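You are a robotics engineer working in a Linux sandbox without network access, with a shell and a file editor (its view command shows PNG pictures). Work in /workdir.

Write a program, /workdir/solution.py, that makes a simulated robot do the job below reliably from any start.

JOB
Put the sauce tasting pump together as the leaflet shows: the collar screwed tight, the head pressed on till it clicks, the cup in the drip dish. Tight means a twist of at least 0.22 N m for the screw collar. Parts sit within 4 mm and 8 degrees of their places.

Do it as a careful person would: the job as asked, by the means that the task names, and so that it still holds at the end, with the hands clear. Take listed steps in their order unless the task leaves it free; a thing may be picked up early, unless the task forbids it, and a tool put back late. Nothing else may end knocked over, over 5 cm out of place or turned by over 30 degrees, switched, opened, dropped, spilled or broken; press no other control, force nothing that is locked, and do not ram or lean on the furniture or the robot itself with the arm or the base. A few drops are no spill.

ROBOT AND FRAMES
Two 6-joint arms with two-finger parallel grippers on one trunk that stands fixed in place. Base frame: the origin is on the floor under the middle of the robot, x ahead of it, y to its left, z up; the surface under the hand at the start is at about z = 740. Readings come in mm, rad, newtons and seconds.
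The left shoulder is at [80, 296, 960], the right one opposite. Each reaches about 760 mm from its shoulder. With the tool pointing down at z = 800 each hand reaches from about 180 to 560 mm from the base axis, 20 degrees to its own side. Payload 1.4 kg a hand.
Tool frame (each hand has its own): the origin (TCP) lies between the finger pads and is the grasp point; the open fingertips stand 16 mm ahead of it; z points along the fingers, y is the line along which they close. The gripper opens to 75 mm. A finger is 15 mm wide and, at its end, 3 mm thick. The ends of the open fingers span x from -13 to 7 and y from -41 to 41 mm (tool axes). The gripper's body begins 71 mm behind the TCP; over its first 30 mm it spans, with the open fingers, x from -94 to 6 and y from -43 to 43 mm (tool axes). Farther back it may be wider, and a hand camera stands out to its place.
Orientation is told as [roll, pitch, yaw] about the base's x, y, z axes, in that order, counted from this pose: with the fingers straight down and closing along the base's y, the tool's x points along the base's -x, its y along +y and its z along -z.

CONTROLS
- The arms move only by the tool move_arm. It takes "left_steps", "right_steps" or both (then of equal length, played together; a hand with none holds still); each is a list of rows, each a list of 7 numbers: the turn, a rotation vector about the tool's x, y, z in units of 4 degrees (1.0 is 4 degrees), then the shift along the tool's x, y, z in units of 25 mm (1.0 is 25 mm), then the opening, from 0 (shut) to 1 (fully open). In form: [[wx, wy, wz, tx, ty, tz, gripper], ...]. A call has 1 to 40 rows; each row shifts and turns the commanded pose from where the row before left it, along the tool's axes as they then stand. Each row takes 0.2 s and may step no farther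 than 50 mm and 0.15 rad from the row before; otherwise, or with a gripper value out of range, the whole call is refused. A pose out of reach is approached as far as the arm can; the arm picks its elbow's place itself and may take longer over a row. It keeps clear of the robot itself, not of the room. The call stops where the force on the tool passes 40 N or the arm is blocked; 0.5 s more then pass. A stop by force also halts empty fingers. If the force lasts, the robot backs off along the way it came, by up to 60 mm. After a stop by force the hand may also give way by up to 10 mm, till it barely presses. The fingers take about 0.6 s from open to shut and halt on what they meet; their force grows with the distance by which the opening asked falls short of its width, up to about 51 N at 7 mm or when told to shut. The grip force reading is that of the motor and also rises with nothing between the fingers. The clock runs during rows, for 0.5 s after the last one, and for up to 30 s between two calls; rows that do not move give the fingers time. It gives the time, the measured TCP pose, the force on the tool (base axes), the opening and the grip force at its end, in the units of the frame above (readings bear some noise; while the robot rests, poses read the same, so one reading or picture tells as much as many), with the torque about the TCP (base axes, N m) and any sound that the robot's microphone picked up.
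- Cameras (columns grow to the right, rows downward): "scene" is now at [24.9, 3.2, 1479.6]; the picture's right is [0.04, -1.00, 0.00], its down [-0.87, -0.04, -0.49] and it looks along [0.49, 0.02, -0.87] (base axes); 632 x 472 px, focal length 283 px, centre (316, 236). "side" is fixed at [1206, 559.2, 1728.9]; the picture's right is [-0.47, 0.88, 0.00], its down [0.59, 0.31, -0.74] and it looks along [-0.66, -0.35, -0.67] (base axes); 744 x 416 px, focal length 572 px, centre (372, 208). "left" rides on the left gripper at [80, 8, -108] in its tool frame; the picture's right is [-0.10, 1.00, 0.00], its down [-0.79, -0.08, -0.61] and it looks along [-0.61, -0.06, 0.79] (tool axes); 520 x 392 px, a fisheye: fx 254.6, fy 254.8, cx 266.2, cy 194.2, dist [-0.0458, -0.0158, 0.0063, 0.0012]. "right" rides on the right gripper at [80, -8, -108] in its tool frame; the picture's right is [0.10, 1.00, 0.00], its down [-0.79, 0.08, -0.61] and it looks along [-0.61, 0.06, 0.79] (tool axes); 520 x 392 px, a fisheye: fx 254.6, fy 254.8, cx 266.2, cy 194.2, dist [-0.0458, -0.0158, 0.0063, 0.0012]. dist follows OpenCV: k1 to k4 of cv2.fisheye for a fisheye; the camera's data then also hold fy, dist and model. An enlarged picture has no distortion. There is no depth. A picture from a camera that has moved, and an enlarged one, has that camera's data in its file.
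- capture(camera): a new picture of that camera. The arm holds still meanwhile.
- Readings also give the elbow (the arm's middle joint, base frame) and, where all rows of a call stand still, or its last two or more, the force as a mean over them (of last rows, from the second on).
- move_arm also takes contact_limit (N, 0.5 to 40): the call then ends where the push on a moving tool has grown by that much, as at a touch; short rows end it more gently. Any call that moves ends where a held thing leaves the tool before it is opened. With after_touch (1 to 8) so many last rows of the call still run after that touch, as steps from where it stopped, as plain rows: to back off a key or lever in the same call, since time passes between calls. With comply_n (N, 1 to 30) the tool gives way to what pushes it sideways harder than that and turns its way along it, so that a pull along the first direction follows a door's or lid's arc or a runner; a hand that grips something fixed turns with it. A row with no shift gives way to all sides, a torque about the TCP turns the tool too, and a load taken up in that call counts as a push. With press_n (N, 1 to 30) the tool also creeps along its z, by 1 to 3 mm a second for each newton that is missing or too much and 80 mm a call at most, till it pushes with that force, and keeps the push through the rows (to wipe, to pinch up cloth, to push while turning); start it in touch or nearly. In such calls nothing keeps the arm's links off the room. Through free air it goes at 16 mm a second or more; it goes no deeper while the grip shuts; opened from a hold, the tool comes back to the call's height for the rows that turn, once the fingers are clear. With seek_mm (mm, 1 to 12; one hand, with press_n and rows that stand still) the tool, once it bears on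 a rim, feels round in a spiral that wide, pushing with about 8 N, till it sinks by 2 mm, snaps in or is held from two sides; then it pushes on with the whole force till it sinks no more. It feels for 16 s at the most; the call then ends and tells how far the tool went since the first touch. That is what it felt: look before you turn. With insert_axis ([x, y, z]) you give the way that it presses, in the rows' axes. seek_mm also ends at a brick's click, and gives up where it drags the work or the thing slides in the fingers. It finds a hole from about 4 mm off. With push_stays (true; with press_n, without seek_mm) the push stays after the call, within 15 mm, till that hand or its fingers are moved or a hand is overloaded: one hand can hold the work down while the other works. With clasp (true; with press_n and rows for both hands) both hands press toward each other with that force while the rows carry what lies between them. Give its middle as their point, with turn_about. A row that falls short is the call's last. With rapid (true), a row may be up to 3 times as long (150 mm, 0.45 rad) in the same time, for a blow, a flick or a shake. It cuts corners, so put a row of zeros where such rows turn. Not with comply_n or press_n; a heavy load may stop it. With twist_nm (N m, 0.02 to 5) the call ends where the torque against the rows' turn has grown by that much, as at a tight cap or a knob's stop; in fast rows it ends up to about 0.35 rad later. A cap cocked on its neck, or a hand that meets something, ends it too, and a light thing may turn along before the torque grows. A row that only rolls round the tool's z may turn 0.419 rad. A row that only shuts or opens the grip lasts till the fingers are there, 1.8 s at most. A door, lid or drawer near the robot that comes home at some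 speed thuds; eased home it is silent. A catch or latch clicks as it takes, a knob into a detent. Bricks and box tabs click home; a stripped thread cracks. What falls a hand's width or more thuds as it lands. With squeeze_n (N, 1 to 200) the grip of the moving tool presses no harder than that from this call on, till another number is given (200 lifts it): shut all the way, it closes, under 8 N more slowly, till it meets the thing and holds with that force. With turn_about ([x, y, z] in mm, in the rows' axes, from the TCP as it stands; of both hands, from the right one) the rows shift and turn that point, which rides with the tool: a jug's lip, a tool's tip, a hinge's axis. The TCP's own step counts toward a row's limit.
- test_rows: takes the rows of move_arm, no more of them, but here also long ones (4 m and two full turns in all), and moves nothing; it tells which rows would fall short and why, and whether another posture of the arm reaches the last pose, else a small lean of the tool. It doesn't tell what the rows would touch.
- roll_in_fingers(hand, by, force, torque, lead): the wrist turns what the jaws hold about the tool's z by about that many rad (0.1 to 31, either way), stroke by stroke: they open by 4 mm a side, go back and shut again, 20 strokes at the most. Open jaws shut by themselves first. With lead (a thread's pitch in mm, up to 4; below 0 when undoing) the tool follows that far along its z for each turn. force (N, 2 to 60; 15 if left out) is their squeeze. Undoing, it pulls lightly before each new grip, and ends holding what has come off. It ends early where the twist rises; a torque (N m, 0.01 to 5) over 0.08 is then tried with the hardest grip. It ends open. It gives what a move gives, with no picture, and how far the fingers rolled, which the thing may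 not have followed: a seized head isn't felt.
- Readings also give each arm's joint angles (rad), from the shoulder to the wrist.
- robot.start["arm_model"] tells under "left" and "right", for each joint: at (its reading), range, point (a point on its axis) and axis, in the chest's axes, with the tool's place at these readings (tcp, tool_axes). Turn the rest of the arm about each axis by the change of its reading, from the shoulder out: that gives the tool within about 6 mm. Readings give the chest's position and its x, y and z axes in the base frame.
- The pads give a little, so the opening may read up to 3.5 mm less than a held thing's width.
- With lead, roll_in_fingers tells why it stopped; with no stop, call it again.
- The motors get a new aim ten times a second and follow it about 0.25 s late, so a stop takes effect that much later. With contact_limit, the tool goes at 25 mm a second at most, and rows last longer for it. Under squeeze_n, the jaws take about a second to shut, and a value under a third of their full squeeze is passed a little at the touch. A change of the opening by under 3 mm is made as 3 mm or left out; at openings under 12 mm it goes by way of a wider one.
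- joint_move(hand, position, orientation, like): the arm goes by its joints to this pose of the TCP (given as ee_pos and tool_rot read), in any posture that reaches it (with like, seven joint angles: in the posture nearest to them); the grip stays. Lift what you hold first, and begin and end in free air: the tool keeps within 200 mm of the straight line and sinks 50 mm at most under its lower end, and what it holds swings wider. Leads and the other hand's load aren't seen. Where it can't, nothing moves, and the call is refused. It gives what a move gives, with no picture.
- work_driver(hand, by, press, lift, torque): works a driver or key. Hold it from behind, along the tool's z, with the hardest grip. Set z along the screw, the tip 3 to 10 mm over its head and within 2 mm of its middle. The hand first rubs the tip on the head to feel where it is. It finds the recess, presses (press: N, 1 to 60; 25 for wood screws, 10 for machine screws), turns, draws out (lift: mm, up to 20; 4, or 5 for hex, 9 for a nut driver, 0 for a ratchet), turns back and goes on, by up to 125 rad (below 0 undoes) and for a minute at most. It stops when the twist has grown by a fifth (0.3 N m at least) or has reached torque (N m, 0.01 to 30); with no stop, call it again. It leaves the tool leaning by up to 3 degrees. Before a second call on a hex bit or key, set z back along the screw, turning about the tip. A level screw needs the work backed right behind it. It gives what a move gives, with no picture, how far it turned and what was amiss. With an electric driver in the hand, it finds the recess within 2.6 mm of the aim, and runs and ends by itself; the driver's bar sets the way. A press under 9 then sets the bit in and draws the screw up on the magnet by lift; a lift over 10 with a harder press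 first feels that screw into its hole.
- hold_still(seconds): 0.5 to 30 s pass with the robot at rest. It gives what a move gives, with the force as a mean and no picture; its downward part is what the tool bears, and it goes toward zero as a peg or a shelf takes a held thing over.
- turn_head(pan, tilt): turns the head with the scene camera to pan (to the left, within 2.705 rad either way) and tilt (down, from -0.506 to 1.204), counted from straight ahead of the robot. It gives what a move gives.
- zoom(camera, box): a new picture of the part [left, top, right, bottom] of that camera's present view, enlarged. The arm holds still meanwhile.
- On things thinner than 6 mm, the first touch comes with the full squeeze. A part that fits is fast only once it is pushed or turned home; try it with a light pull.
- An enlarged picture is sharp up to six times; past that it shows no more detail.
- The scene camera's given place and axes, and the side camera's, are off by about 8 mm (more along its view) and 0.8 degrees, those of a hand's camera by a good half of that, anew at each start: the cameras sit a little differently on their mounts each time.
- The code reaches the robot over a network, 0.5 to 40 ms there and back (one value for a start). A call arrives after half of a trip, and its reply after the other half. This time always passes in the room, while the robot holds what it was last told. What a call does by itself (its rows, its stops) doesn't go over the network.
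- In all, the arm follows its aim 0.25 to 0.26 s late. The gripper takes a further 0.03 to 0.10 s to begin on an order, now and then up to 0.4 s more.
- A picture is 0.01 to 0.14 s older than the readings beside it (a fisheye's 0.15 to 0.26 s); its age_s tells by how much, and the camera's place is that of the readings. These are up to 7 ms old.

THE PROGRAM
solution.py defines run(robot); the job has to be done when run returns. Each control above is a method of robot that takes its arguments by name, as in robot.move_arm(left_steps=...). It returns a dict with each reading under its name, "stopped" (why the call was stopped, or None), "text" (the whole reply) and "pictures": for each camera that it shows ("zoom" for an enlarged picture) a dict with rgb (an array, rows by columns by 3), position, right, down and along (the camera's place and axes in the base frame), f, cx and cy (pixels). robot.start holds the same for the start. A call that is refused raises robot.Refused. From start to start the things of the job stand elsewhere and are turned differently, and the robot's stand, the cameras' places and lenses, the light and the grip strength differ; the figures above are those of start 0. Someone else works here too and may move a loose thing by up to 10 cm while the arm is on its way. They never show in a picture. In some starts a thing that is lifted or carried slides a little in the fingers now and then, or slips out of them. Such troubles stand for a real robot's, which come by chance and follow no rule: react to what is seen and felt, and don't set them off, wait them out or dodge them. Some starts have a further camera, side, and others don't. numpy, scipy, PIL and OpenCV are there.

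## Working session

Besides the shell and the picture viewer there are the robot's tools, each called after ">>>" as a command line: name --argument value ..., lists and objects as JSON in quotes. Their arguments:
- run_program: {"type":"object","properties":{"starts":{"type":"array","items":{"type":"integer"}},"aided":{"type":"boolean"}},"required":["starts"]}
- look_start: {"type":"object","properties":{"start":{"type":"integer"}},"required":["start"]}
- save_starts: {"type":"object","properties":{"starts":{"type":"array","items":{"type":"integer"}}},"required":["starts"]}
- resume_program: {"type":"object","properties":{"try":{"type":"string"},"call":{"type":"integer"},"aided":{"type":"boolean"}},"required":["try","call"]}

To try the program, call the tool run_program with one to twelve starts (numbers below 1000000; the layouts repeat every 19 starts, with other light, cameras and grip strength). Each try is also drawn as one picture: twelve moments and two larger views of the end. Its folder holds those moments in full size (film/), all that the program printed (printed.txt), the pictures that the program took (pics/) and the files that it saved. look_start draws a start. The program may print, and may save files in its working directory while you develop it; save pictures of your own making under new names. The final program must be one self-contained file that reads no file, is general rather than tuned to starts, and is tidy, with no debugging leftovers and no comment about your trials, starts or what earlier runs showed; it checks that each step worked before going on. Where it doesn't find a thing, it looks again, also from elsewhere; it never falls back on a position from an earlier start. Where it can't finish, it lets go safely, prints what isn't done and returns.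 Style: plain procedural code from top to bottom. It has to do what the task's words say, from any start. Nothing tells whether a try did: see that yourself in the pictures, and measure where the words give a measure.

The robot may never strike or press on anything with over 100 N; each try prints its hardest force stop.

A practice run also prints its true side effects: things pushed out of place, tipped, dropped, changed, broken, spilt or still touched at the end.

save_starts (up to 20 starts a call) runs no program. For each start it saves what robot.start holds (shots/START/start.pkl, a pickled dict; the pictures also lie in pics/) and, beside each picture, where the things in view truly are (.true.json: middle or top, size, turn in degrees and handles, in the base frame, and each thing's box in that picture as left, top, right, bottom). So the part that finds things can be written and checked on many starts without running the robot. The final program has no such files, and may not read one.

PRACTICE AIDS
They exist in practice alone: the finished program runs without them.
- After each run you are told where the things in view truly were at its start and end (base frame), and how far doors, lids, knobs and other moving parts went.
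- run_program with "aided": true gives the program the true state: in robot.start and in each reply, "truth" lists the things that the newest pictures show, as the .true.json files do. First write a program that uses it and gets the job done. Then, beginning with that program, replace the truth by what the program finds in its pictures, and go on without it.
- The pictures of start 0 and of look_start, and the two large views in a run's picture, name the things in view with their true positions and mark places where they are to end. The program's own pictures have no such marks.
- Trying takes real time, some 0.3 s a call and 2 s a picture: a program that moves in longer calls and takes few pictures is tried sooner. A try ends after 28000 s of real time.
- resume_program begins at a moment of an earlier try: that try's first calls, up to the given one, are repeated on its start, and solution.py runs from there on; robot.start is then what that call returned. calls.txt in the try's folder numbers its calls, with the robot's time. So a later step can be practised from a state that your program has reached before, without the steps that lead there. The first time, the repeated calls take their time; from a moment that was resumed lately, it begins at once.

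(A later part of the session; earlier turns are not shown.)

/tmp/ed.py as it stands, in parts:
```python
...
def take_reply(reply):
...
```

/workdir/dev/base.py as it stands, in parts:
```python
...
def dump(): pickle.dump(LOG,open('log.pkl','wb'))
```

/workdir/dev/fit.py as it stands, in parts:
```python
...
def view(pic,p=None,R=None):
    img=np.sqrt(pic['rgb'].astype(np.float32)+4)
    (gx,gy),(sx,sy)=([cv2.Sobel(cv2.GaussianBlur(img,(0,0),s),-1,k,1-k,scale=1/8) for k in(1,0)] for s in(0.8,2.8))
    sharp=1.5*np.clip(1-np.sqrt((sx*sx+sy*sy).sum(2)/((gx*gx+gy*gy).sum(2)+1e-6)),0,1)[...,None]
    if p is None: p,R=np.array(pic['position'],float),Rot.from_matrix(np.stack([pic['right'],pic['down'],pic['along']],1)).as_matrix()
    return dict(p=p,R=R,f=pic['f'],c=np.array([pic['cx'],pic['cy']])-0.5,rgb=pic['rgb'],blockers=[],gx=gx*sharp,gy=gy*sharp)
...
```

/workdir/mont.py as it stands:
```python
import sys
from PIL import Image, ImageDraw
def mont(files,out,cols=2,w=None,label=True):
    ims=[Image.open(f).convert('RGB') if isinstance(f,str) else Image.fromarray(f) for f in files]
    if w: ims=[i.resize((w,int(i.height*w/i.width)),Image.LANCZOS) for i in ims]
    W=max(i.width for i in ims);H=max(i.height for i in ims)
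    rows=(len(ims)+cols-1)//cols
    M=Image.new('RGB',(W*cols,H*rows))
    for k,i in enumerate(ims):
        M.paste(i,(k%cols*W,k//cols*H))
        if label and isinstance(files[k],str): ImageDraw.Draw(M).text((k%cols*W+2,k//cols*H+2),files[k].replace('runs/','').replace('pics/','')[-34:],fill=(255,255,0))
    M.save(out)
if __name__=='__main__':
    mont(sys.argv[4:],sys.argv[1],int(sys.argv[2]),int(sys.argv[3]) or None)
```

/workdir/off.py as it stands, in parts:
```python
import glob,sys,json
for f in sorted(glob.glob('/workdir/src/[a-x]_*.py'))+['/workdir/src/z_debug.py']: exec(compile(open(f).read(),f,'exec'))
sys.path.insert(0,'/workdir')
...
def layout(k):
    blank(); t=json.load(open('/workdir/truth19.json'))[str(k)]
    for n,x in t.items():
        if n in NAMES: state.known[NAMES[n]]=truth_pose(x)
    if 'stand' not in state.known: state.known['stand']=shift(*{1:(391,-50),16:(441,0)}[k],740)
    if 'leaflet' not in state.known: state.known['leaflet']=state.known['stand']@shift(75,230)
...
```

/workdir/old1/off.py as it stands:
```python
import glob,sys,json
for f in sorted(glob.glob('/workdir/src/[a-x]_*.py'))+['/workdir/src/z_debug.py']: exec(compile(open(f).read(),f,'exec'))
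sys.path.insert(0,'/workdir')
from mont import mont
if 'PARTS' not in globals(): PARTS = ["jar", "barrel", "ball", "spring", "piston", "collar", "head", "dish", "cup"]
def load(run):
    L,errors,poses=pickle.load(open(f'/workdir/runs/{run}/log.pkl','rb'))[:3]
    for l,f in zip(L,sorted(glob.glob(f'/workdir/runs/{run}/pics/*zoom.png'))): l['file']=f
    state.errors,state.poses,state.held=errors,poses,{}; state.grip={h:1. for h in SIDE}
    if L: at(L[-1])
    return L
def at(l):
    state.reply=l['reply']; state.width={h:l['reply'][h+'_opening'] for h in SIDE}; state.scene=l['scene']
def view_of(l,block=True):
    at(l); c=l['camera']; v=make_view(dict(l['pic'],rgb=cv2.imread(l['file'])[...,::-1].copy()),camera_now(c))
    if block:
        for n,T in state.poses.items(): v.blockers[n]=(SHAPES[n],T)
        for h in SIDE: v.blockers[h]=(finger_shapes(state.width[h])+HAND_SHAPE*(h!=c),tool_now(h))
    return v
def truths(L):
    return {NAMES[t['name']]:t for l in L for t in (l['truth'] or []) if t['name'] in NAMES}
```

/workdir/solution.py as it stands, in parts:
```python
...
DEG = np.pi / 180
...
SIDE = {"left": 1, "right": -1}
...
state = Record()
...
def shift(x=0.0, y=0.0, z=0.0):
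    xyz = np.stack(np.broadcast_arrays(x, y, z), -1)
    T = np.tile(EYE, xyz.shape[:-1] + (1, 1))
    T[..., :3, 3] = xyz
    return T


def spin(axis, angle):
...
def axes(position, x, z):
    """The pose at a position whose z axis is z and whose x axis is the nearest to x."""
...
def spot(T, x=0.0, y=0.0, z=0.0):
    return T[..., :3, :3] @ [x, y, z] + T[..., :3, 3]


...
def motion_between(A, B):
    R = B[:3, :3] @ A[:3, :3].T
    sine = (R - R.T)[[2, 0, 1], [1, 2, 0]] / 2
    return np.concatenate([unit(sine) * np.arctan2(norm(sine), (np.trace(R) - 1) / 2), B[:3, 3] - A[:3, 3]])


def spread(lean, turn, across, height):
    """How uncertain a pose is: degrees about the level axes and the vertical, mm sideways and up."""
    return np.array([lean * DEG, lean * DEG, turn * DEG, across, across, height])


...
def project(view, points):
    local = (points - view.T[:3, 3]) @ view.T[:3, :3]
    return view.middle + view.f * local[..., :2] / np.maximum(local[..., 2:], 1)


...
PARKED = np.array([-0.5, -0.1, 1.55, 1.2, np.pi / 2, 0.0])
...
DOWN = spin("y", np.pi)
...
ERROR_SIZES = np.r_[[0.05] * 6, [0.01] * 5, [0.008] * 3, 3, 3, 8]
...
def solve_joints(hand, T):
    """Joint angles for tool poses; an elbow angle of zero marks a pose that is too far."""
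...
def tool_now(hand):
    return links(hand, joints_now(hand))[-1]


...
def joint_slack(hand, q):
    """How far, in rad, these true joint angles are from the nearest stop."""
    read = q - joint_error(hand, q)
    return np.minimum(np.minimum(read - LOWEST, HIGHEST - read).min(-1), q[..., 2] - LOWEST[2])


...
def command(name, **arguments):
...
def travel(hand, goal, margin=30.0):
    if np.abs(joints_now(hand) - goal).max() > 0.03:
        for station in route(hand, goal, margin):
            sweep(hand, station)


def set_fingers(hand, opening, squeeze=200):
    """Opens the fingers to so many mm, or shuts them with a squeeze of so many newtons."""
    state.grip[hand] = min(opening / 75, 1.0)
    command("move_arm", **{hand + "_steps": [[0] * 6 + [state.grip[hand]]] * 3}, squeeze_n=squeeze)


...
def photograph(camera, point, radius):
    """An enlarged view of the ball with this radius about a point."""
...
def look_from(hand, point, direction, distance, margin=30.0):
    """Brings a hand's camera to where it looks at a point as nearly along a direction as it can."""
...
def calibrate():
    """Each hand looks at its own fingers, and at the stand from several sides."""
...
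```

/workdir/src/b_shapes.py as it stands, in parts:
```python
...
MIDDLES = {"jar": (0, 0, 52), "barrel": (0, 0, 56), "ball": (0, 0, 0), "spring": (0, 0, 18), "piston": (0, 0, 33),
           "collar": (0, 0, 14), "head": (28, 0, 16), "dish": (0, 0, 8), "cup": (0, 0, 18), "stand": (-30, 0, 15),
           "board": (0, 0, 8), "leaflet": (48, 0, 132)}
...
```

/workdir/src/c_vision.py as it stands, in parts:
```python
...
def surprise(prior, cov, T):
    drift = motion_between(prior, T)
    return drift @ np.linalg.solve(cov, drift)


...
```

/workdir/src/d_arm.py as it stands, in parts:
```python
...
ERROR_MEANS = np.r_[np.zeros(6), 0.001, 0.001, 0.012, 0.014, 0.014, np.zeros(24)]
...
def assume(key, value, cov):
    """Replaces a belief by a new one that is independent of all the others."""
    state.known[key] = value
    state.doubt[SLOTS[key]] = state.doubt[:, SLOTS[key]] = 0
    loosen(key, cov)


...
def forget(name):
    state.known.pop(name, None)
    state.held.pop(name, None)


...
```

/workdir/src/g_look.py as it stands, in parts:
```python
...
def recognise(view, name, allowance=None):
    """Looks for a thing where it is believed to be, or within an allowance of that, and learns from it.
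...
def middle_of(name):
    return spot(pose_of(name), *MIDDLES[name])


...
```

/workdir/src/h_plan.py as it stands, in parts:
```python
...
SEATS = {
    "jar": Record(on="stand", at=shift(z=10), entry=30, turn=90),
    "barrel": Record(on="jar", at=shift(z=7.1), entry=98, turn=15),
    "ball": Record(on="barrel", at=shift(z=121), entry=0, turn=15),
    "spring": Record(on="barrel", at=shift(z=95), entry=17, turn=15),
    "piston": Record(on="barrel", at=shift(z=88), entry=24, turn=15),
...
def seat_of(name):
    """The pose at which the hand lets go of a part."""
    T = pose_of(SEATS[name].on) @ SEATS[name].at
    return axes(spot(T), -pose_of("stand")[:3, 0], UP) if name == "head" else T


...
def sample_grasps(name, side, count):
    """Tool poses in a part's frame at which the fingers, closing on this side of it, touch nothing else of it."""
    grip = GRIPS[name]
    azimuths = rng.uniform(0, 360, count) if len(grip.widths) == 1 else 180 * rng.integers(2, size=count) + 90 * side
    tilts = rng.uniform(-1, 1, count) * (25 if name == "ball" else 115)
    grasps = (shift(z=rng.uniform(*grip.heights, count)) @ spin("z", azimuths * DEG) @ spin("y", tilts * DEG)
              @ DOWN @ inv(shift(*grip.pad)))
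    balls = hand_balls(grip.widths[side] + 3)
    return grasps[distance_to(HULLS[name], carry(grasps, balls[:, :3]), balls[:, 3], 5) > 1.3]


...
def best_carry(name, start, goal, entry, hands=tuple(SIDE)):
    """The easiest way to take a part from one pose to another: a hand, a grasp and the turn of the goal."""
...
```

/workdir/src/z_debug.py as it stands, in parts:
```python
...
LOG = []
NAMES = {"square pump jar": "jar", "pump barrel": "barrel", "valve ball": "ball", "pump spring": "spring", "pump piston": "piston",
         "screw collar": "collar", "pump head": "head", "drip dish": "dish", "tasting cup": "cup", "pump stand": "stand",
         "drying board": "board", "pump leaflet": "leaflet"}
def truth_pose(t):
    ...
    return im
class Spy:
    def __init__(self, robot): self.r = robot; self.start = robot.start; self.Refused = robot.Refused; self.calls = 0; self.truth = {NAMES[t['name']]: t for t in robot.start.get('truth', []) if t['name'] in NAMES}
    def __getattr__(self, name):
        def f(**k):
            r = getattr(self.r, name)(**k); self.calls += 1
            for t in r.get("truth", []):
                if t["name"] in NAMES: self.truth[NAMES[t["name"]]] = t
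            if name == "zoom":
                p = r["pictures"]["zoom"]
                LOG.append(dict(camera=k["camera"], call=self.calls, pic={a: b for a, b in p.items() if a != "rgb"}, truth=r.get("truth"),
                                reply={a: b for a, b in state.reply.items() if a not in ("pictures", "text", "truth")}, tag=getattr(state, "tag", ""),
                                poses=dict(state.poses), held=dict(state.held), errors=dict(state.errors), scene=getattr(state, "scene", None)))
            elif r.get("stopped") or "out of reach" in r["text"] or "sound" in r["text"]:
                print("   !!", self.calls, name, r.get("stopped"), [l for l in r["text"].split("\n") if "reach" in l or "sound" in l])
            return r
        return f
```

```bash
cd /workdir; sed -i 's/balls\[:, 3\], 5) > 1.3/balls[:, 3], 5.0) > 1.3/' src/h_plan.py; cat > t.py <<'E'
exec(open('/workdir/off.py').read())
for k in range(19):
    layout(k); out=[]; t0=time.time()
    for n in SEATS:
        if n not in state.known: continue
        b=best_carry(n,state.known[n],seat_of(n),SEATS[n].entry)
        tilt=lambda T:int(np.degrees(np.arccos(-T[2,2]))*np.sign(-T[2,0]))
        out.append(f"{n[:4]} "+(f"{b.hand[0]} {b.cost:.2f} {tilt(b.start@b.grasp)}/{tilt(b.goal@b.grasp)}" if b.cost<9 else "NONE"))
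        state.known[n]=seat_of(n)
        if n in('ball','spring'): forget(n)
    print(k,'|'.join(out),round(time.time()-t0))
E
cp t.py /tmp/plan19.py; python3 t.py
```

```text
0 jar r 0.05 31/31|barr l 0.48 5/86|ball l 0.62 1/-2|spri l 0.24 -31/-31|pist l 0.04 26/26|coll r 0.41 40/40|head r 0.04 42/42|dish NONE|cup NONE 6
1 jar r 0.05 29/29|barr l 1.12 10/88|ball r 0.50 6/6|spri r 0.35 44/44|pist l 0.26 41/41|coll r 0.33 -24/-24|head l 0.89 49/49|dish NONE|cup NONE 7
2 jar r 0.05 35/35|barr l 0.63 34/-48|ball l 0.44 0/0|spri l 0.19 -34/-34|pist l 0.04 28/28|coll r 0.32 -32/-32|head l 0.36 1/1|dish NONE|cup NONE 8
3 jar l 0.05 22/22|barr l 1.45 -11/81|ball l 0.43 0/-2|spri l 0.19 -4/-4|pist l 0.04 20/20|coll r 0.38 -33/-33|head l 0.04 29/29|dish NONE|cup NONE 7
4 jar r 0.05 22/22|barr NONE|ball l 0.70 0/32|spri r 0.26 18/18|pist r 0.04 53/53|coll r 0.33 -17/-17|head r 0.08 30/30|dish NONE|cup NONE 8
5 jar r 0.05 26/26|barr NONE|ball l 0.66 12/20|spri l 0.26 -33/-33|pist l 0.04 30/30|coll r 0.26 -16/-16|head r 0.04 30/30|dish NONE|cup NONE 7
6 jar r 0.05 29/29|barr NONE|ball r 0.56 4/4|spri l 0.32 17/17|pist l 0.04 53/53|coll r 0.30 -24/-24|head l 0.05 37/37|dish NONE|cup NONE 8
7 jar l 0.05 33/33|barr NONE|ball l 0.54 -1/-1|spri l 0.21 -29/-29|pist l 0.04 27/27|coll r 0.34 27/27|head l 0.05 29/29|dish NONE|cup NONE 8
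8 jar r 0.05 35/35|barr NONE|ball l 0.73 -13/-14|spri r 0.23 -25/-25|pist l 0.04 52/52|coll r 0.35 26/26|head l 0.04 38/38|dish NONE|cup NONE 8
9 jar r 0.05 46/46|barr l 0.49 38/-37|ball l 0.66 12/11|spri l 0.24 15/15|pist l 0.04 30/30|coll r 0.43 35/35|head l 0.29 -14/-14|dish NONE|cup NONE 7
10 jar r 0.05 19/19|barr l 0.66 36/-44|ball l 0.71 -3/-4|spri r 0.21 7/7|pist r 0.04 51/51|coll r 0.34 27/27|head l 0.10 -29/-29|dish NONE|cup NONE 7
11 jar r 0.05 35/35|barr NONE|ball NONE|spri l 0.29 -34/-34|pist r 0.04 57/57|coll r 0.35 28/28|head l 0.79 -19/-19|dish NONE|cup NONE 6
12 jar r 0.05 24/24|barr NONE|ball l 1.24 23/24|spri r 0.22 9/9|pist l 0.04 43/43|coll r 0.28 -18/-18|head l 0.09 47/47|dish NONE|cup NONE 7
13 jar r 1.90 -9/-9|barr NONE|ball NONE|spri l 0.24 -10/-10|pist r 0.04 29/29|coll r 0.28 -21/-21|head l 0.04 31/31|dish NONE|cup NONE 7
14 jar r 0.05 39/39|barr l 0.63 31/-50|ball r 0.58 1/14|spri r 0.27 18/18|pist r 0.04 55/55|coll r 0.39 -22/-22|head l 0.12 39/39|dish NONE|cup NONE 7
15 jar r 0.05 32/32|barr NONE|ball l 0.58 11/11|spri l 0.24 14/14|pist l 0.04 31/31|coll l 0.34 25/25|head l 0.24 -22/-22|dish NONE|cup NONE 6
16 jar l 0.05 33/33|barr l 0.79 12/86|ball l 0.61 0/0|spri l 0.22 -26/-26|pist NONE|coll r 0.33 -24/-24|head NONE|dish NONE|cup NONE 6
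17 jar l 0.05 38/38|barr NONE|spri l 0.22 -19/-19|pist r 0.04 40/40|coll r 0.35 26/26|head l 0.05 29/29|dish NONE|cup NONE 7
18 jar r 0.05 34/34|barr l 0.72 6/86|spri l 0.20 -24/-24|pist r 0.04 56/56|coll r 0.43 -28/-28|head r 0.05 39/39|dish NONE|cup NONE 7
```

```bash
cd /workdir; python3 - <<'E'
p='/workdir/src/z_debug.py'; s=open(p).read()
a=s.index('class Spy')
s=s[:a]+'''import copy
def snapshot():
    d={k:copy.deepcopy(v) for k,v in vars(state).items() if k not in("robot","reply")}
    d["reply"]={a:b for a,b in state.reply.items() if a not in("pictures","truth")}; d["doubt"]=d["doubt"].astype(np.float64)
    return d
def restore(d):
    for k,v in d.items(): setattr(state,k,copy.deepcopy(v))
VERBOSE=True
def report(view,name,T,cov,fit):
    m=motion_between(T,fit.T); m[3:]=spot(fit.T,*MIDDLES.get(name,(0,0,0)))-spot(T,*MIDDLES.get(name,(0,0,0)))
    if LOG: LOG[-1].setdefault("fits",[]).append((name,T,fit.T,fit.quality))
    if VERBOSE: print(f"      #{len(LOG)-1} {view.camera[0]} {name} q{fit.quality:.2f} sh{fit.share:.2f} s{surprise(T,cov,fit.T):.0f} d{np.round(m[:3]/DEG,1)}{np.round(m[3:],1)}")
class Spy:
    def __init__(self, robot): self.r = robot; self.start = robot.start; self.Refused = robot.Refused; self.calls = 0; self.truth = {NAMES[t['name']]: t for t in robot.start.get('truth', []) if t['name'] in NAMES}
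    def __getattr__(self, name):
        def f(**k):
            r = getattr(self.r, name)(**k); self.calls += 1
            for t in r.get("truth", []):
                if t["name"] in NAMES: self.truth[NAMES[t["name"]]] = t
            if name == "zoom":
                p = r["pictures"]["zoom"]
                LOG.append(dict(camera=k["camera"], call=self.calls, pic={a: b for a, b in p.items() if a != "rgb"}, truth=r.get("truth"), state=snapshot()))
            elif r.get("stopped") or "out of reach" in r["text"] or "sound" in r["text"]:
                print("   !!", self.calls, name, r.get("stopped"), [l for l in r["text"].split("\\n") if "reach" in l or "sound" in l])
            return r
        return f
def begin(robot):
    state.robot, state.known, state.held, state.doubt = robot, {}, {}, np.zeros((148, 148))
    state.joints, state.width, state.aim, state.grip = {}, {}, {}, {hand: 1.0 for hand in SIDE}
    for hand in SIDE:
        assume(hand, ERROR_MEANS.copy(), np.diag(ERROR_SIZES ** 2))
    take_reply(robot.start)
def aided_survey():
    robot=state.robot
    for h in SIDE: travel(h, PARKED)
    command("turn_head", pan=0, tilt=1.05)
    p = robot.capture(camera="scene")["pictures"]["scene"]
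    assume("scene", axes(p["position"], p["right"], p["along"]), spread(0.6, 0.6, 6, 8))
    photograph("scene", np.array([450, 0, 740.]), 300)
    T = {n: truth_pose(t) for n, t in robot.truth.items()}
    assume("stand", T["stand"], spread(0.02, 1, 10, 0.3))
    recognise(photograph("scene", middle_of("stand"), 110), "stand")
    photograph("scene", spot(T["stand"], 120, 200, 130), 240)
    views=[photograph("scene", spot(T["stand"], x, y), 150) for x in (-160, 60) for y in (-400, -130, 130, 400)]
    T = {n: truth_pose(t) for n, t in robot.truth.items()}
    for n in T:
        if n=="stand": continue
        lying=robot.truth[n]["tilt"]>3
        assume(n, T[n], spread(3 if lying else .3, 3 if n in("jar","dish","head","board","barrel","leaflet") else 10 if n=="spring" else .3, 4, 1.5 if lying else .3, T[n][:3,:3]@MIDDLES[n]))
    for n in T:
        if n not in("stand","leaflet"): recognise(min(views,key=lambda v:np.abs(project(v,middle_of(n))/v.size-.5).max()),n)
def against_truth():
    print("   off truth:",{n:np.round(middle_of(n)-spot(truth_pose(t),*MIDDLES[n])).tolist() for n,t in state.robot.truth.items() if n in state.known and n!="leaflet"})
'''
open(p,'w').write(s)
E
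cat > src/y_grip.py <<'E'
def run(robot):
    begin(Spy(robot))
    try:
        aided_survey(); against_truth()
        for h in SIDE: calibrate(h); against_truth()
        for yaw,tilt in ((-60,-30),(30,-30),(-110,10)):
            T=shift(360,80,900)@spin("z",yaw*DEG)@spin("y",tilt*DEG)@DOWN
            q=solve_joints("left",T); print(joint_slack("left",q)); travel("right",PARKED); travel("left",q)
            c=spot(tool_now("left"),-20,0,-70); photograph("scene",c,150)
            for d,o in (((0,1,0),75),((.6,1,-.3),20),((0,1,-.8),75)):
                look_from("right",c,[d],330); set_fingers("left",o); photograph("right",c,160)
    except Exception: traceback.print_exc()
    pickle.dump(LOG, open("log.pkl", "wb"))
E
cat > build.sh <<'E'
cd /workdir/src; cat [a-x]_*.py z_debug.py $1 > ../solution.py
E
sh build.sh y_grip.py
```

```text
(no output)
```

>>> run_program --starts '[0]' --aided true

```text
start 0: the program ran to its end; ended at 159 s after 107 calls; force stops 0; side effects: none; picture: runs/013_start0/film.png
truly, at the start (base frame, mm): square pump jar middle [346.0, -279.0, 792.0], turned 164.0 degrees; pump barrel middle [432.0, 206.0, 761.0], turned 148.0 degrees; valve ball middle [296.0, 395.0, 746.0], turned 151.0 degrees; pump spring middle [536.0, 251.0, 758.0], turned 106.0 degrees; pump piston middle [346.0, 345.0, 781.0], turned -146.0 degrees; drip dish middle [320.0, 47.0, 748.0], turned 77.0 degrees; tasting cup middle [528.0, -211.0, 758.0], turned -43.0 degrees; screw collar middle [654.0, -68.0, 754.0], turned -55.0 degrees; pump head middle [322.0, 196.0, 762.0], turned -109.0 degrees; drying board middle [420.0, 295.0, 767.0], turned -90.0 degrees; pump stand middle [458.0, 50.0, 760.0], turned -90.0 degrees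; pump leaflet middle [668.0, 262.0, 873.0], turned -91.0 degrees
truly, at the end (base frame, mm): square pump jar middle [346.0, -279.0, 792.0], turned 164.0 degrees; pump barrel middle [432.0, 206.0, 761.0], turned 148.0 degrees; valve ball middle [296.0, 395.0, 746.0], turned 151.0 degrees; pump spring middle [536.0, 251.0, 758.0], turned 106.0 degrees; pump piston middle [346.0, 345.0, 781.0], turned -146.0 degrees; drip dish middle [320.0, 47.0, 748.0], turned 77.0 degrees; tasting cup middle [528.0, -211.0, 758.0], turned -43.0 degrees; screw collar middle [654.0, -68.0, 754.0], turned -55.0 degrees; pump head middle [322.0, 196.0, 762.0], turned -109.0 degrees; pump stand middle [458.0, 50.0, 760.0], turned -90.0 degrees; drying board middle [420.0, 295.0, 767.0], turned -90.0 degrees; pump leaflet middle [668.0, 262.0, 873.0], turned -91.0 degrees
3 -0. ][-4.6  5.   3.6]
      #10 s ball q0.71 sh1.00 s1 d[0. 0. 0.][-1.1  5.   1. ]
      #10 s spring q0.61 sh1.00 s0 d[0.  0.1 1.4][-0.4  1.8  0.6]
      #10 s piston q0.88 sh1.00 s1 d[ 0.4  0.3 -0. ][0.6 2.4 0.4]
      #10 s dish q0.81 sh1.00 s0 d[-0.2  0.1 -0.4][-1.3 -0.3 -0.7]
      #10 s cup q0.75 sh1.00 s0 d[-0.1 -0.1 -0.1][-3.5  0.1  0.3]
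      #10 s collar q0.84 sh1.00 s0 d[ 0.1  0.1 -0. ][-1.4 -0.1 -1.3]
      #10 s head q0.80 sh1.00 s1 d[-1.2 -4.4  1.1][ 0.2  0.4 -0.3]
      #10 s board q0.69 sh0.77 s2 d[0.1 0.7 0. ][-0.7  1.1 -0.8]
   off truth: {'jar': [1.0, -3.0, -0.0], 'barrel': [-0.0, 0.0, 0.0], 'ball': [-0.0, 2.0, 0.0], 'spring': [1.0, 2.0, 0.0], 'piston': [1.0, 2.0, 0.0], 'dish': [-1.0, -1.0, -0.0], 'cup': [-2.0, -0.0, -0.0], 'collar': [-1.0, -0.0, -0.0], 'head': [0.0, 0.0, -0.0], 'board': [-1.0, 1.0, -0.0], 'stand': [-3.0, -1.0, -0.0]}
      #11 l left q0.77 sh0.72 s0 d[ 0.2 -0.1  0.3][-1.   0.8  2.5]
      #12 l stand q0.91 sh1.00 s2 d[-0.5 -1.9 -1.8][ 7.8 -8.4 -8.6]
      #13 l left q0.77 sh0.56 s0 d[-0.1 -0.1 -0.1][-0. -0.  0.]
      #14 l stand q0.91 sh1.00 s2 d[-0.9  0.2 -0.3][-3.7 -3.2 -0.4]
      #15 l stand q0.88 sh1.00 s3 d[-0.1 -0.6  0.7][ 3.8 -3.8  5.7]
      #16 l stand q0.82 sh1.00 s2 d[-0.5 -0.5 -0. ][-0.2  0.4 -1.4]
      #17 l stand q0.84 sh1.00 s2 d[-0.2  0.3  0.2][-1.1  2.2 -2.2]
   off truth: {'jar': [0.0, -3.0, -0.0], 'barrel': [-2.0, 0.0, 0.0], 'ball': [-2.0, 2.0, 0.0], 'spring': [-0.0, 2.0, 0.0], 'piston': [-1.0, 2.0, 0.0], 'dish': [-2.0, -1.0, -0.0], 'cup': [-3.0, 0.0, -0.0], 'collar': [-2.0, 0.0, -0.0], 'head': [-1.0, 0.0, -0.0], 'board': [-2.0, 1.0, -0.0], 'stand': [-4.0, -1.0, 0.0]}
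      #18 r right q0.78 sh0.70 s1 d[-0.2 -0.2 -0.1][-5.   2.   7.3]
      #19 r stand q0.91 sh1.00 s1 d[ 0.1  1.8 -0.1][ -4.    0.4 -11.7]
      #20 r right q0.84 sh0.56 s0 d[-0.1 -0.1  0.1][-0. -0.  0.]
      #21 r stand q0.90 sh1.00 s1 d[0.  0.4 0.1][ 0.4 -1.6  0.2]
      #22 r stand q0.84 sh1.00 s2 d[ 0.3 -0.1  0.2][2.3 0.2 3.5]
      #23 r stand q0.82 sh1.00 s6 d[-0.6  0.3 -0.6][ 4.9  0.8 -2.7]
      #24 r stand q0.86 sh1.00 s2 d[-0.2  0.6  0. ][-3.3  0.8 -3.2]
   off truth: {'jar': [2.0, -3.0, -0.0], 'barrel': [-1.0, 1.0, 0.0], 'ball': [-2.0, 2.0, 0.0], 'spring': [0.0, 2.0, 0.0], 'piston': [-0.0, 2.0, 0.0], 'dish': [-1.0, -0.0, -0.0], 'cup': [-1.0, 1.0, -0.0], 'collar': [-1.0, 1.0, -0.0], 'head': [-1.0, 0.0, -0.0], 'board': [-2.0, 1.0, -0.0], 'stand': [-3.0, -0.0, -0.0]}
1.0214944496002452
0.7274942343905391
0.4076952247839487
```

```bash
cd /workdir; cat runs/013_start0/printed.txt
```

```text
      #1 s stand q0.67 sh1.00 s7 d[-0.2 -1.   0. ][ -6.4  12.1 -16. ]
      #10 s jar q0.73 sh1.00 s5 d[0.2 0.7 0.1][ -2.7   4.6 -10. ]
      #10 s barrel q0.80 sh1.00 s1 d[ 0.6 -0.3 -0. ][-4.6  5.   3.6]
      #10 s ball q0.71 sh1.00 s1 d[0. 0. 0.][-1.1  5.   1. ]
      #10 s spring q0.61 sh1.00 s0 d[0.  0.1 1.4][-0.4  1.8  0.6]
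      #10 s piston q0.88 sh1.00 s1 d[ 0.4  0.3 -0. ][0.6 2.4 0.4]
      #10 s dish q0.81 sh1.00 s0 d[-0.2  0.1 -0.4][-1.3 -0.3 -0.7]
      #10 s cup q0.75 sh1.00 s0 d[-0.1 -0.1 -0.1][-3.5  0.1  0.3]
      #10 s collar q0.84 sh1.00 s0 d[ 0.1  0.1 -0. ][-1.4 -0.1 -1.3]
      #10 s head q0.80 sh1.00 s1 d[-1.2 -4.4  1.1][ 0.2  0.4 -0.3]
      #10 s board q0.69 sh0.77 s2 d[0.1 0.7 0. ][-0.7  1.1 -0.8]
   off truth: {'jar': [1.0, -3.0, -0.0], 'barrel': [-0.0, 0.0, 0.0], 'ball': [-0.0, 2.0, 0.0], 'spring': [1.0, 2.0, 0.0], 'piston': [1.0, 2.0, 0.0], 'dish': [-1.0, -1.0, -0.0], 'cup': [-2.0, -0.0, -0.0], 'collar': [-1.0, -0.0, -0.0], 'head': [0.0, 0.0, -0.0], 'board': [-1.0, 1.0, -0.0], 'stand': [-3.0, -1.0, -0.0]}
      #11 l left q0.77 sh0.72 s0 d[ 0.2 -0.1  0.3][-1.   0.8  2.5]
      #12 l stand q0.91 sh1.00 s2 d[-0.5 -1.9 -1.8][ 7.8 -8.4 -8.6]
      #13 l left q0.77 sh0.56 s0 d[-0.1 -0.1 -0.1][-0. -0.  0.]
      #14 l stand q0.91 sh1.00 s2 d[-0.9  0.2 -0.3][-3.7 -3.2 -0.4]
      #15 l stand q0.88 sh1.00 s3 d[-0.1 -0.6  0.7][ 3.8 -3.8  5.7]
      #16 l stand q0.82 sh1.00 s2 d[-0.5 -0.5 -0. ][-0.2  0.4 -1.4]
      #17 l stand q0.84 sh1.00 s2 d[-0.2  0.3  0.2][-1.1  2.2 -2.2]
   off truth: {'jar': [0.0, -3.0, -0.0], 'barrel': [-2.0, 0.0, 0.0], 'ball': [-2.0, 2.0, 0.0], 'spring': [-0.0, 2.0, 0.0], 'piston': [-1.0, 2.0, 0.0], 'dish': [-2.0, -1.0, -0.0], 'cup': [-3.0, 0.0, -0.0], 'collar': [-2.0, 0.0, -0.0], 'head': [-1.0, 0.0, -0.0], 'board': [-2.0, 1.0, -0.0], 'stand': [-4.0, -1.0, 0.0]}
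      #18 r right q0.78 sh0.70 s1 d[-0.2 -0.2 -0.1][-5.   2.   7.3]
      #19 r stand q0.91 sh1.00 s1 d[ 0.1  1.8 -0.1][ -4.    0.4 -11.7]
      #20 r right q0.84 sh0.56 s0 d[-0.1 -0.1  0.1][-0. -0.  0.]
      #21 r stand q0.90 sh1.00 s1 d[0.  0.4 0.1][ 0.4 -1.6  0.2]
      #22 r stand q0.84 sh1.00 s2 d[ 0.3 -0.1  0.2][2.3 0.2 3.5]
      #23 r stand q0.82 sh1.00 s6 d[-0.6  0.3 -0.6][ 4.9  0.8 -2.7]
      #24 r stand q0.86 sh1.00 s2 d[-0.2  0.6  0. ][-3.3  0.8 -3.2]
   off truth: {'jar': [2.0, -3.0, -0.0], 'barrel': [-1.0, 1.0, 0.0], 'ball': [-2.0, 2.0, 0.0], 'spring': [0.0, 2.0, 0.0], 'piston': [-0.0, 2.0, 0.0], 'dish': [-1.0, -0.0, -0.0], 'cup': [-1.0, 1.0, -0.0], 'collar': [-1.0, 1.0, -0.0], 'head': [-1.0, 0.0, -0.0], 'board': [-2.0, 1.0, -0.0], 'stand': [-3.0, -0.0, -0.0]}
1.0214944496002452
0.7274942343905391
0.4076952247839487
```

```bash
cd /workdir; ls; ls src runs; wc -l src/*.py; cat src/build.sh 2>/dev/null; cat build.sh 2>/dev/null
```

```text
build.sh
cal.pkl
cal2.pkl
cal3.pkl
cal4.pkl
cal5.pkl
dev
m.png
m2.png
m3.png
mont.py
off.py
old1
parts4.pkl
parts5.pkl
parts6.pkl
pics
runs
shots
shp.py
solution.py
src
start0
t.py
truth19.json
runs:
001_start0
003_start0
004_start0
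005_start0
005_start14
006_start18
006_start4
007_start11
007_start4
008_start0
008_start11
008_start14
008_start4
008_start7
008_start9
009_start0
009_start4
010_start0
010_start4
011_start20
011_start21
011_start22
011_start24
011_start25
011_start26
011_start27
011_start28
011_start29
012_start0
012_start19
013_start0

src:
a_geom.py
b_shapes.py
c_vision.py
d_arm.py
e_clear.py
f_move.py
g_look.py
h_plan.py
y_grip.py
z_debug.py
  232 src/a_geom.py
   40 src/b_shapes.py
  152 src/c_vision.py
  165 src/d_arm.py
   84 src/e_clear.py
  143 src/f_move.py
   98 src/g_look.py
   89 src/h_plan.py
   13 src/y_grip.py
   74 src/z_debug.py
 1090 total
cd /workdir/src; cat [a-x]_*.py z_debug.py $1 > ../solution.py
```

```bash
cd /workdir/src; cat a_geom.py b_shapes.py
```

```text
"""Puts the sauce tasting pump together in the leaflet's order.

Things are found by laying the outlines of their known shapes on the edges in the pictures.
Poses are 4 x 4 matrices in the base frame, in mm. A part's own z axis points up when it is fitted.
"""
from contextlib import suppress
from types import SimpleNamespace as Record

import cv2
import numpy as np
from scipy.sparse.csgraph import shortest_path
from scipy.spatial.distance import cdist
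from scipy.spatial.transform import Rotation

TABLE = 740.0
DEG = np.pi / 180
EYE = np.eye(4)
UP = np.array([0.0, 0.0, 1.0])
SIDE = {"left": 1, "right": -1}
OTHER = {"left": "right", "right": "left"}
state = Record()
rng = np.random.default_rng(0)
inv = np.linalg.inv
norm = np.linalg.norm


class Trouble(Exception):
    """A step did not work out."""


class NoWay(Trouble):
    """An arm has no clear way to where it should go."""


# ---------------------------------------------------------------- poses

def shift(x=0.0, y=0.0, z=0.0):
    xyz = np.stack(np.broadcast_arrays(x, y, z), -1)
    T = np.tile(EYE, xyz.shape[:-1] + (1, 1))
    T[..., :3, 3] = xyz
    return T


def spin(axis, angle):
    i, j = ("xyz".index(axis) + 1) % 3, ("xyz".index(axis) + 2) % 3
    T = np.tile(EYE, np.shape(angle) + (1, 1))
    T[..., i, i] = T[..., j, j] = np.cos(angle)
    T[..., j, i] = np.sin(angle)
    T[..., i, j] = -np.sin(angle)
    return T


def unit(v):
    return v / (norm(v, axis=-1, keepdims=True) + 1e-12)


def axes(position, x, z):
    """The pose at a position whose z axis is z and whose x axis is the nearest to x."""
    z = unit(np.asarray(z, float))
    y = unit(np.cross(z, x))
    T = np.tile(EYE, y.shape[:-1] + (1, 1))
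    T[..., :3, :] = np.stack(np.broadcast_arrays(np.cross(y, z), y, z, position), -1)
    return T


def carry(T, points):
    return np.asarray(points, float) @ np.swapaxes(T[..., :3, :3], -1, -2) + T[..., None, :3, 3]


def spot(T, x=0.0, y=0.0, z=0.0):
    return T[..., :3, :3] @ [x, y, z] + T[..., :3, 3]


def nudged(T, motion):
    """T turned about its own origin and shifted by motion = (rotation vector, shift), in base axes."""
    out = T.copy()
    out[:3, :3] = cv2.Rodrigues(np.array(motion[:3], float))[0] @ T[:3, :3]
    out[:3, 3] += motion[3:]
    return out


def motion_between(A, B):
    R = B[:3, :3] @ A[:3, :3].T
    sine = (R - R.T)[[2, 0, 1], [1, 2, 0]] / 2
    return np.concatenate([unit(sine) * np.arctan2(norm(sine), (np.trace(R) - 1) / 2), B[:3, 3] - A[:3, 3]])


def lever(offset):
    """Turns a motion about one point into the same motion about the point at this offset from it."""
    return np.block([[np.eye(3), np.zeros((3, 3))], [np.cross(np.eye(3), offset).T, np.eye(3)]])


def spread(lean, turn, across, height, pivot=(0, 0, 0)):
    """A pose's covariance from degrees of lean and turn about a pivot off its origin, and mm sideways and up."""
    root = lever(-np.array(pivot, float)) * [lean * DEG, lean * DEG, turn * DEG, across, across, height]
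    return root @ root.T


# ---------------------------------------------------------------- shapes

def sections(rows):
    """Rows of (z, radius) or (z, half length, half width, corner radius[, middle x, middle y])."""
    return np.array([(r[0], r[1], r[1], r[1], 0, 0) if len(r) == 2 else (*r, 0, 0)[:6] for r in rows], float)


def solid(outer, inner=(), at=EYE, soft=(), clear=False):
    """A body lofted through its sections, less a hollow. Sections listed as soft show no edge."""
    return Record(kind="solid", outer=sections(outer), inner=sections(inner), at=at, soft=soft, clear=clear)


def wire(points, radius):
    return Record(kind="wire", line=np.array(points, float), radius=radius)


def block(x, y, z):
    """A box from the given ranges of x, y and z."""
    half, middle = (np.ptp(x) / 2, np.ptp(y) / 2), (np.mean(x), np.mean(y))
    return solid([(height, *half, 0.2, *middle) for height in z])


def peg(x, y, radius, height, bore=0.0):
    hollow = [(9, bore), (height, bore)] if bore else ()
    return solid([(8, radius), (height, radius)], hollow, shift(x, y))


def hulls(shape):
    """Upright rounded boxes that enclose a shape: (pose, half sizes, corner radius)."""
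    out = []
    for piece in shape:
        if piece.kind == "ball":
            out.append((EYE, np.full(3, piece.radius), piece.radius))
        elif piece.kind == "wire":
            for a, b in zip(piece.line, piece.line[1:]):
                half = np.array([piece.radius, piece.radius, norm(b - a) / 2 + piece.radius / 2])
                out.append((axes((a + b) / 2, [0.1, 1, 0], b - a), half, piece.radius))
        else:
            for a, b in zip(piece.outer, piece.outer[1:]):
                wide = a if a[1] > b[1] else b
                if b[0] - a[0] > 0.1:
                    middle = shift(wide[4], wide[5], (a[0] + b[0]) / 2)
                    out.append((piece.at @ middle, np.array([*wide[1:3], (b[0] - a[0]) / 2]), wide[3]))
    return out


def hull_distance(T, half, corner, points):
    local = np.abs((points - T[:3, 3]) @ T[:3, :3])
    dx, dy, dz = local[..., 0] - half[0] + corner, local[..., 1] - half[1] + corner, local[..., 2] - half[2]
    flat = np.hypot(np.maximum(dx, 0), np.maximum(dy, 0)) + np.minimum(np.maximum(dx, dy), 0) - corner
    return np.hypot(np.maximum(flat, 0), np.maximum(dz, 0)) + np.minimum(np.maximum(flat, dz), 0)


def within(loft, points):
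    a, b, r, x, y = (np.interp(points[:, 2], loft[:, 0], loft[:, k]) for k in range(1, 6))
    dx, dy = np.maximum(np.abs(points[:, 0] - x) - a + r, 0), np.maximum(np.abs(points[:, 1] - y) - b + r, 0)
    return (points[:, 2] >= loft[0, 0]) & (points[:, 2] <= loft[-1, 0]) & (dx * dx + dy * dy <= r * r)


def inside(shape, points):
    hit = np.zeros(points.shape[:-1], bool)
    for piece in shape:
        if piece.kind == "solid":
            local, loft = (points - piece.at[:3, 3]) @ piece.at[:3, :3], piece.outer
            wide = (loft[:, 1:3] + np.abs(loft[:, 4:])).max(0)
            near = (local[..., 2] >= loft[0, 0]) & (local[..., 2] <= loft[-1, 0])
            near &= (np.abs(local[..., 0]) <= wide[0]) & (np.abs(local[..., 1]) <= wide[1])
            if near.any():
                near[near] = within(loft, local[near])
                if len(piece.inner):
                    near[near] = ~within(piece.inner, local[near])
                hit |= near
    return hit


ANGLES = np.concatenate([np.linspace(0, np.pi / 2, 25) + k * np.pi / 2 for k in range(4)])
QUADRANTS = np.repeat([[1, 1], [-1, 1], [-1, -1], [1, -1]], 25, axis=0)
RADIAL = np.stack([np.cos(ANGLES), np.sin(ANGLES), 0 * ANGLES], 1)
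RAY_STEPS = np.concatenate([np.arange(0.8, 6, 0.8), np.arange(6, 40, 1.5), np.arange(40, 130, 3.0)])[:, None]


def ring(z, a, b, corner, x, y):
    return np.column_stack([QUADRANTS * [a - corner, b - corner] + [x, y], 0 * ANGLES + z]) + corner * RADIAL


def resample(line, step, least=1):
    arc = np.r_[0, np.cumsum(norm(np.diff(line[:, :3], axis=0), axis=1))]
    count = max(least, int(arc[-1] / step))
    where = (np.arange(count) + 0.5) * arc[-1] / count
    return np.stack([np.interp(where, arc, column) for column in line.T], 1)


def solid_edges(piece, eye, step):
    """Rows of (point, tangent, outward normal) along a solid's rims and along its outline for this eye."""
    eye, out = (eye - piece.at[:3, 3]) @ piece.at[:3, :3], []
    for loft, sign in ((piece.outer, 1), (piece.inner, -1)):
        rings = [ring(*row) for row in loft]
        for k, points in enumerate(rings):
            if sign * (k + 1) not in piece.soft:
                rim = resample(np.column_stack([np.vstack([points, points[:1]]), np.r_[ANGLES, 2 * np.pi]]), step, 8)
                normal = np.stack([np.cos(rim[:, 3]), np.sin(rim[:, 3]), 0 * rim[:, 3]], 1)
                out.append(np.stack([rim[:, :3], np.cross(UP, normal), sign * normal], 1))
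        for low, high in zip(rings, rings[1:]):
            normals = np.cross(np.cross(UP, RADIAL), high - low)
            facing = (normals * (eye - low)).sum(1)
            flips = (facing[:-1] * facing[1:] < 0) & (np.arange(99) % 25 != 24) & (high[0, 2] - low[0, 2] > 0.3)
            for i in np.flatnonzero(flips):
                share = facing[i] / (facing[i] - facing[i + 1])
                ends = np.array([r[i] + share * (r[i + 1] - r[i]) for r in (low, high)])
                line = resample(ends, step)
                out.append(np.stack(np.broadcast_arrays(line, unit(ends[1] - ends[0]), sign * unit(normals[i])), 1))
    out = np.vstack(out) @ piece.at[:3, :3].T
    out[:, 0] += piece.at[:3, 3]
    return out


def contour(shape, eye, step):
    """Points and tangents of the edges that an eye at this place, in the shape's frame, can see."""
    out = []
    for piece in shape:
        if piece.kind == "solid":
            edges = solid_edges(piece, eye, step)
        elif piece.kind == "ball":
            normal = unit(resample(RADIAL, step / piece.radius, 16)) @ axes(0, [1, 0.1, 0], eye)[:3, :3].T
            edges = np.stack([piece.radius * normal, np.cross(unit(eye), normal), normal], 1)
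        else:
            line = resample(np.hstack([piece.line, np.gradient(piece.line, axis=0)]), step)
            tangent = unit(line[:, 3:])
            normal = unit(np.cross(tangent, eye - line[:, :3]))
            edges = np.vstack([np.stack([line[:, :3] + piece.radius * n, tangent, n], 1) for n in (normal, -normal)])
        rays = (edges[:, :1] + 0.15 * edges[:, 2:]) + unit(eye - edges[:, :1]) * RAY_STEPS
        screens = [other for other in shape if other.kind == "solid" and (other is piece or not other.clear)]
        out.append(edges[~inside(screens, rays).any(1)])
    return np.vstack(out)[:, 0], np.vstack(out)[:, 1]
COIL = np.linspace(0, 8, 129)
SHAPES = {
    "jar": [solid([(0, 28, 28, 8), (82.2, 28, 28, 8), (85.5, 21.25)], soft=(1, 3), clear=True),
            solid([(85.5, 21.25), (105, 21.25)], [(85.5, 18.55), (105, 18.55)], soft=(-1,)),
            solid([(0, 26.6, 26.6, 9.8)])],
    "barrel": [solid([(0, 4), (46, 4), (52, 13.1), (97.9, 13.1), (97.91, 20.5), (100.5, 20.5), (100.51, 13.5), (112, 13.5)],
                     [(54, 11.4), (112, 11.4)], soft=(-1,))],
    "ball": [Record(kind="ball", radius=6.0)],
    "spring": [wire(np.stack([8.25 * np.cos(2 * np.pi * COIL), 8.25 * np.sin(2 * np.pi * COIL),
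                              np.interp(COIL, [0, 1, 7, 8], [0.8, 2.5, 33.5, 35.2])], 1), 0.77)],
    "piston": [solid([(0, 10), (14.7, 10), (14.71, 5.45), (65.1, 5.45), (67, 4.5)], soft=(4,))],
    "collar": [solid([(0, 25.7), (15.9, 25.6), (15.91, 17.7), (29, 16)], [(26, 6.15), (29, 6.15)], soft=(-1,))],
    "head": [solid([(0, 10.5), (25.2, 10.5), (25.21, 18.5), (27, 19), (29.5, 19), (32, 17.5)], soft=(2, 4, 5)),
             wire([(12, 0, 18.4), (64, 0, 16.6), (67, 0, 16), (69.7, 0, 14.2), (71.4, 0, 11.6), (72, 0, 8.5), (72, 0, 2)], 4)],
    "dish": [solid([(0, 28.7, 25, 2.5), (16, 30, 26, 4.3)], [(3.2, 26.5, 22.3, 1), (16, 27.9, 23.7, 3.5)])],
    "cup": [solid([(0, 15.6), (34.5, 21.2), (34.51, 22.2), (36, 22.2)], [(1, 14.8), (36, 20.9)], soft=(2, 3))],
    "stand": [solid([(z, 77.7, 75, 0.2, -33.2) for z in (0, 9.5)], soft=(1,)),
              solid([(9.5, 33.1, 33.1, 0.2), (39.8, 32.35, 32.35, 0.2)], [(9.5, 29.75, 29.75, 0.2), (39.8, 30.3, 30.3, 0.2)]),
              solid([(z, 29.65, 33.7, 0.2) for z in (9.5, 14.75)], [(z, 28, 32.05, 0.2) for z in (9.5, 14.75)], shift(-73.4)),
              solid([(0, 9.8, 29.4, 0.2)], at=shift(-32.8, 0, 24.25) @ spin("y", -90 * DEG))],
    "board": [solid([(0, 85, 115, 2.7), (8, 85, 115, 2.7)]), peg(45, 75, 11, 54, 4), peg(45, 0, 14, 14.5, 9.5),
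              peg(45, -75, 5, 22), peg(-45, 75, 5, 22), peg(-45, 0, 7, 16, 3.2)],
    "leaflet": [solid([(0, 1, 210, 0.2), (280, 1, 210, 0.2)], at=spin("y", 20 * DEG))],
}
HULLS = {name: hulls(shape) for name, shape in SHAPES.items()}
HULLS["spring"] = hulls([solid([(0, 9), (36, 9)])])
MIDDLES = {"jar": (0, 0, 52), "barrel": (0, 0, 56), "ball": (0, 0, 0), "spring": (0, 0, 18), "piston": (0, 0, 33),
           "collar": (0, 0, 14), "head": (28, 0, 16), "dish": (0, 0, 8), "cup": (0, 0, 18), "stand": (-30, 0, 15),
           "board": (0, 0, 8), "leaflet": (48, 0, 132)}
FINGER = np.array([(-55, -90, 25), (-30, -39, 15.3), (-11.5, -26, 7.6), (0, -19, 5.6), (8, -12.25, 4.2),
                   (13, -7.7, 3.3), (15.7, -5, 2.8)])
FINGER_BACK = 5.6


def finger_shapes(opening):
    """Both fingers in the tool frame; FINGER lists height, slanted edge and thickness."""
    return [solid([(z, (FINGER_BACK - x) / 2, thick / 2, 0.1, (FINGER_BACK + x) / 2, side * (opening + thick) / 2)
                   for z, x, thick in FINGER], soft=range(len(FINGER))) for side in (1, -1)]
```

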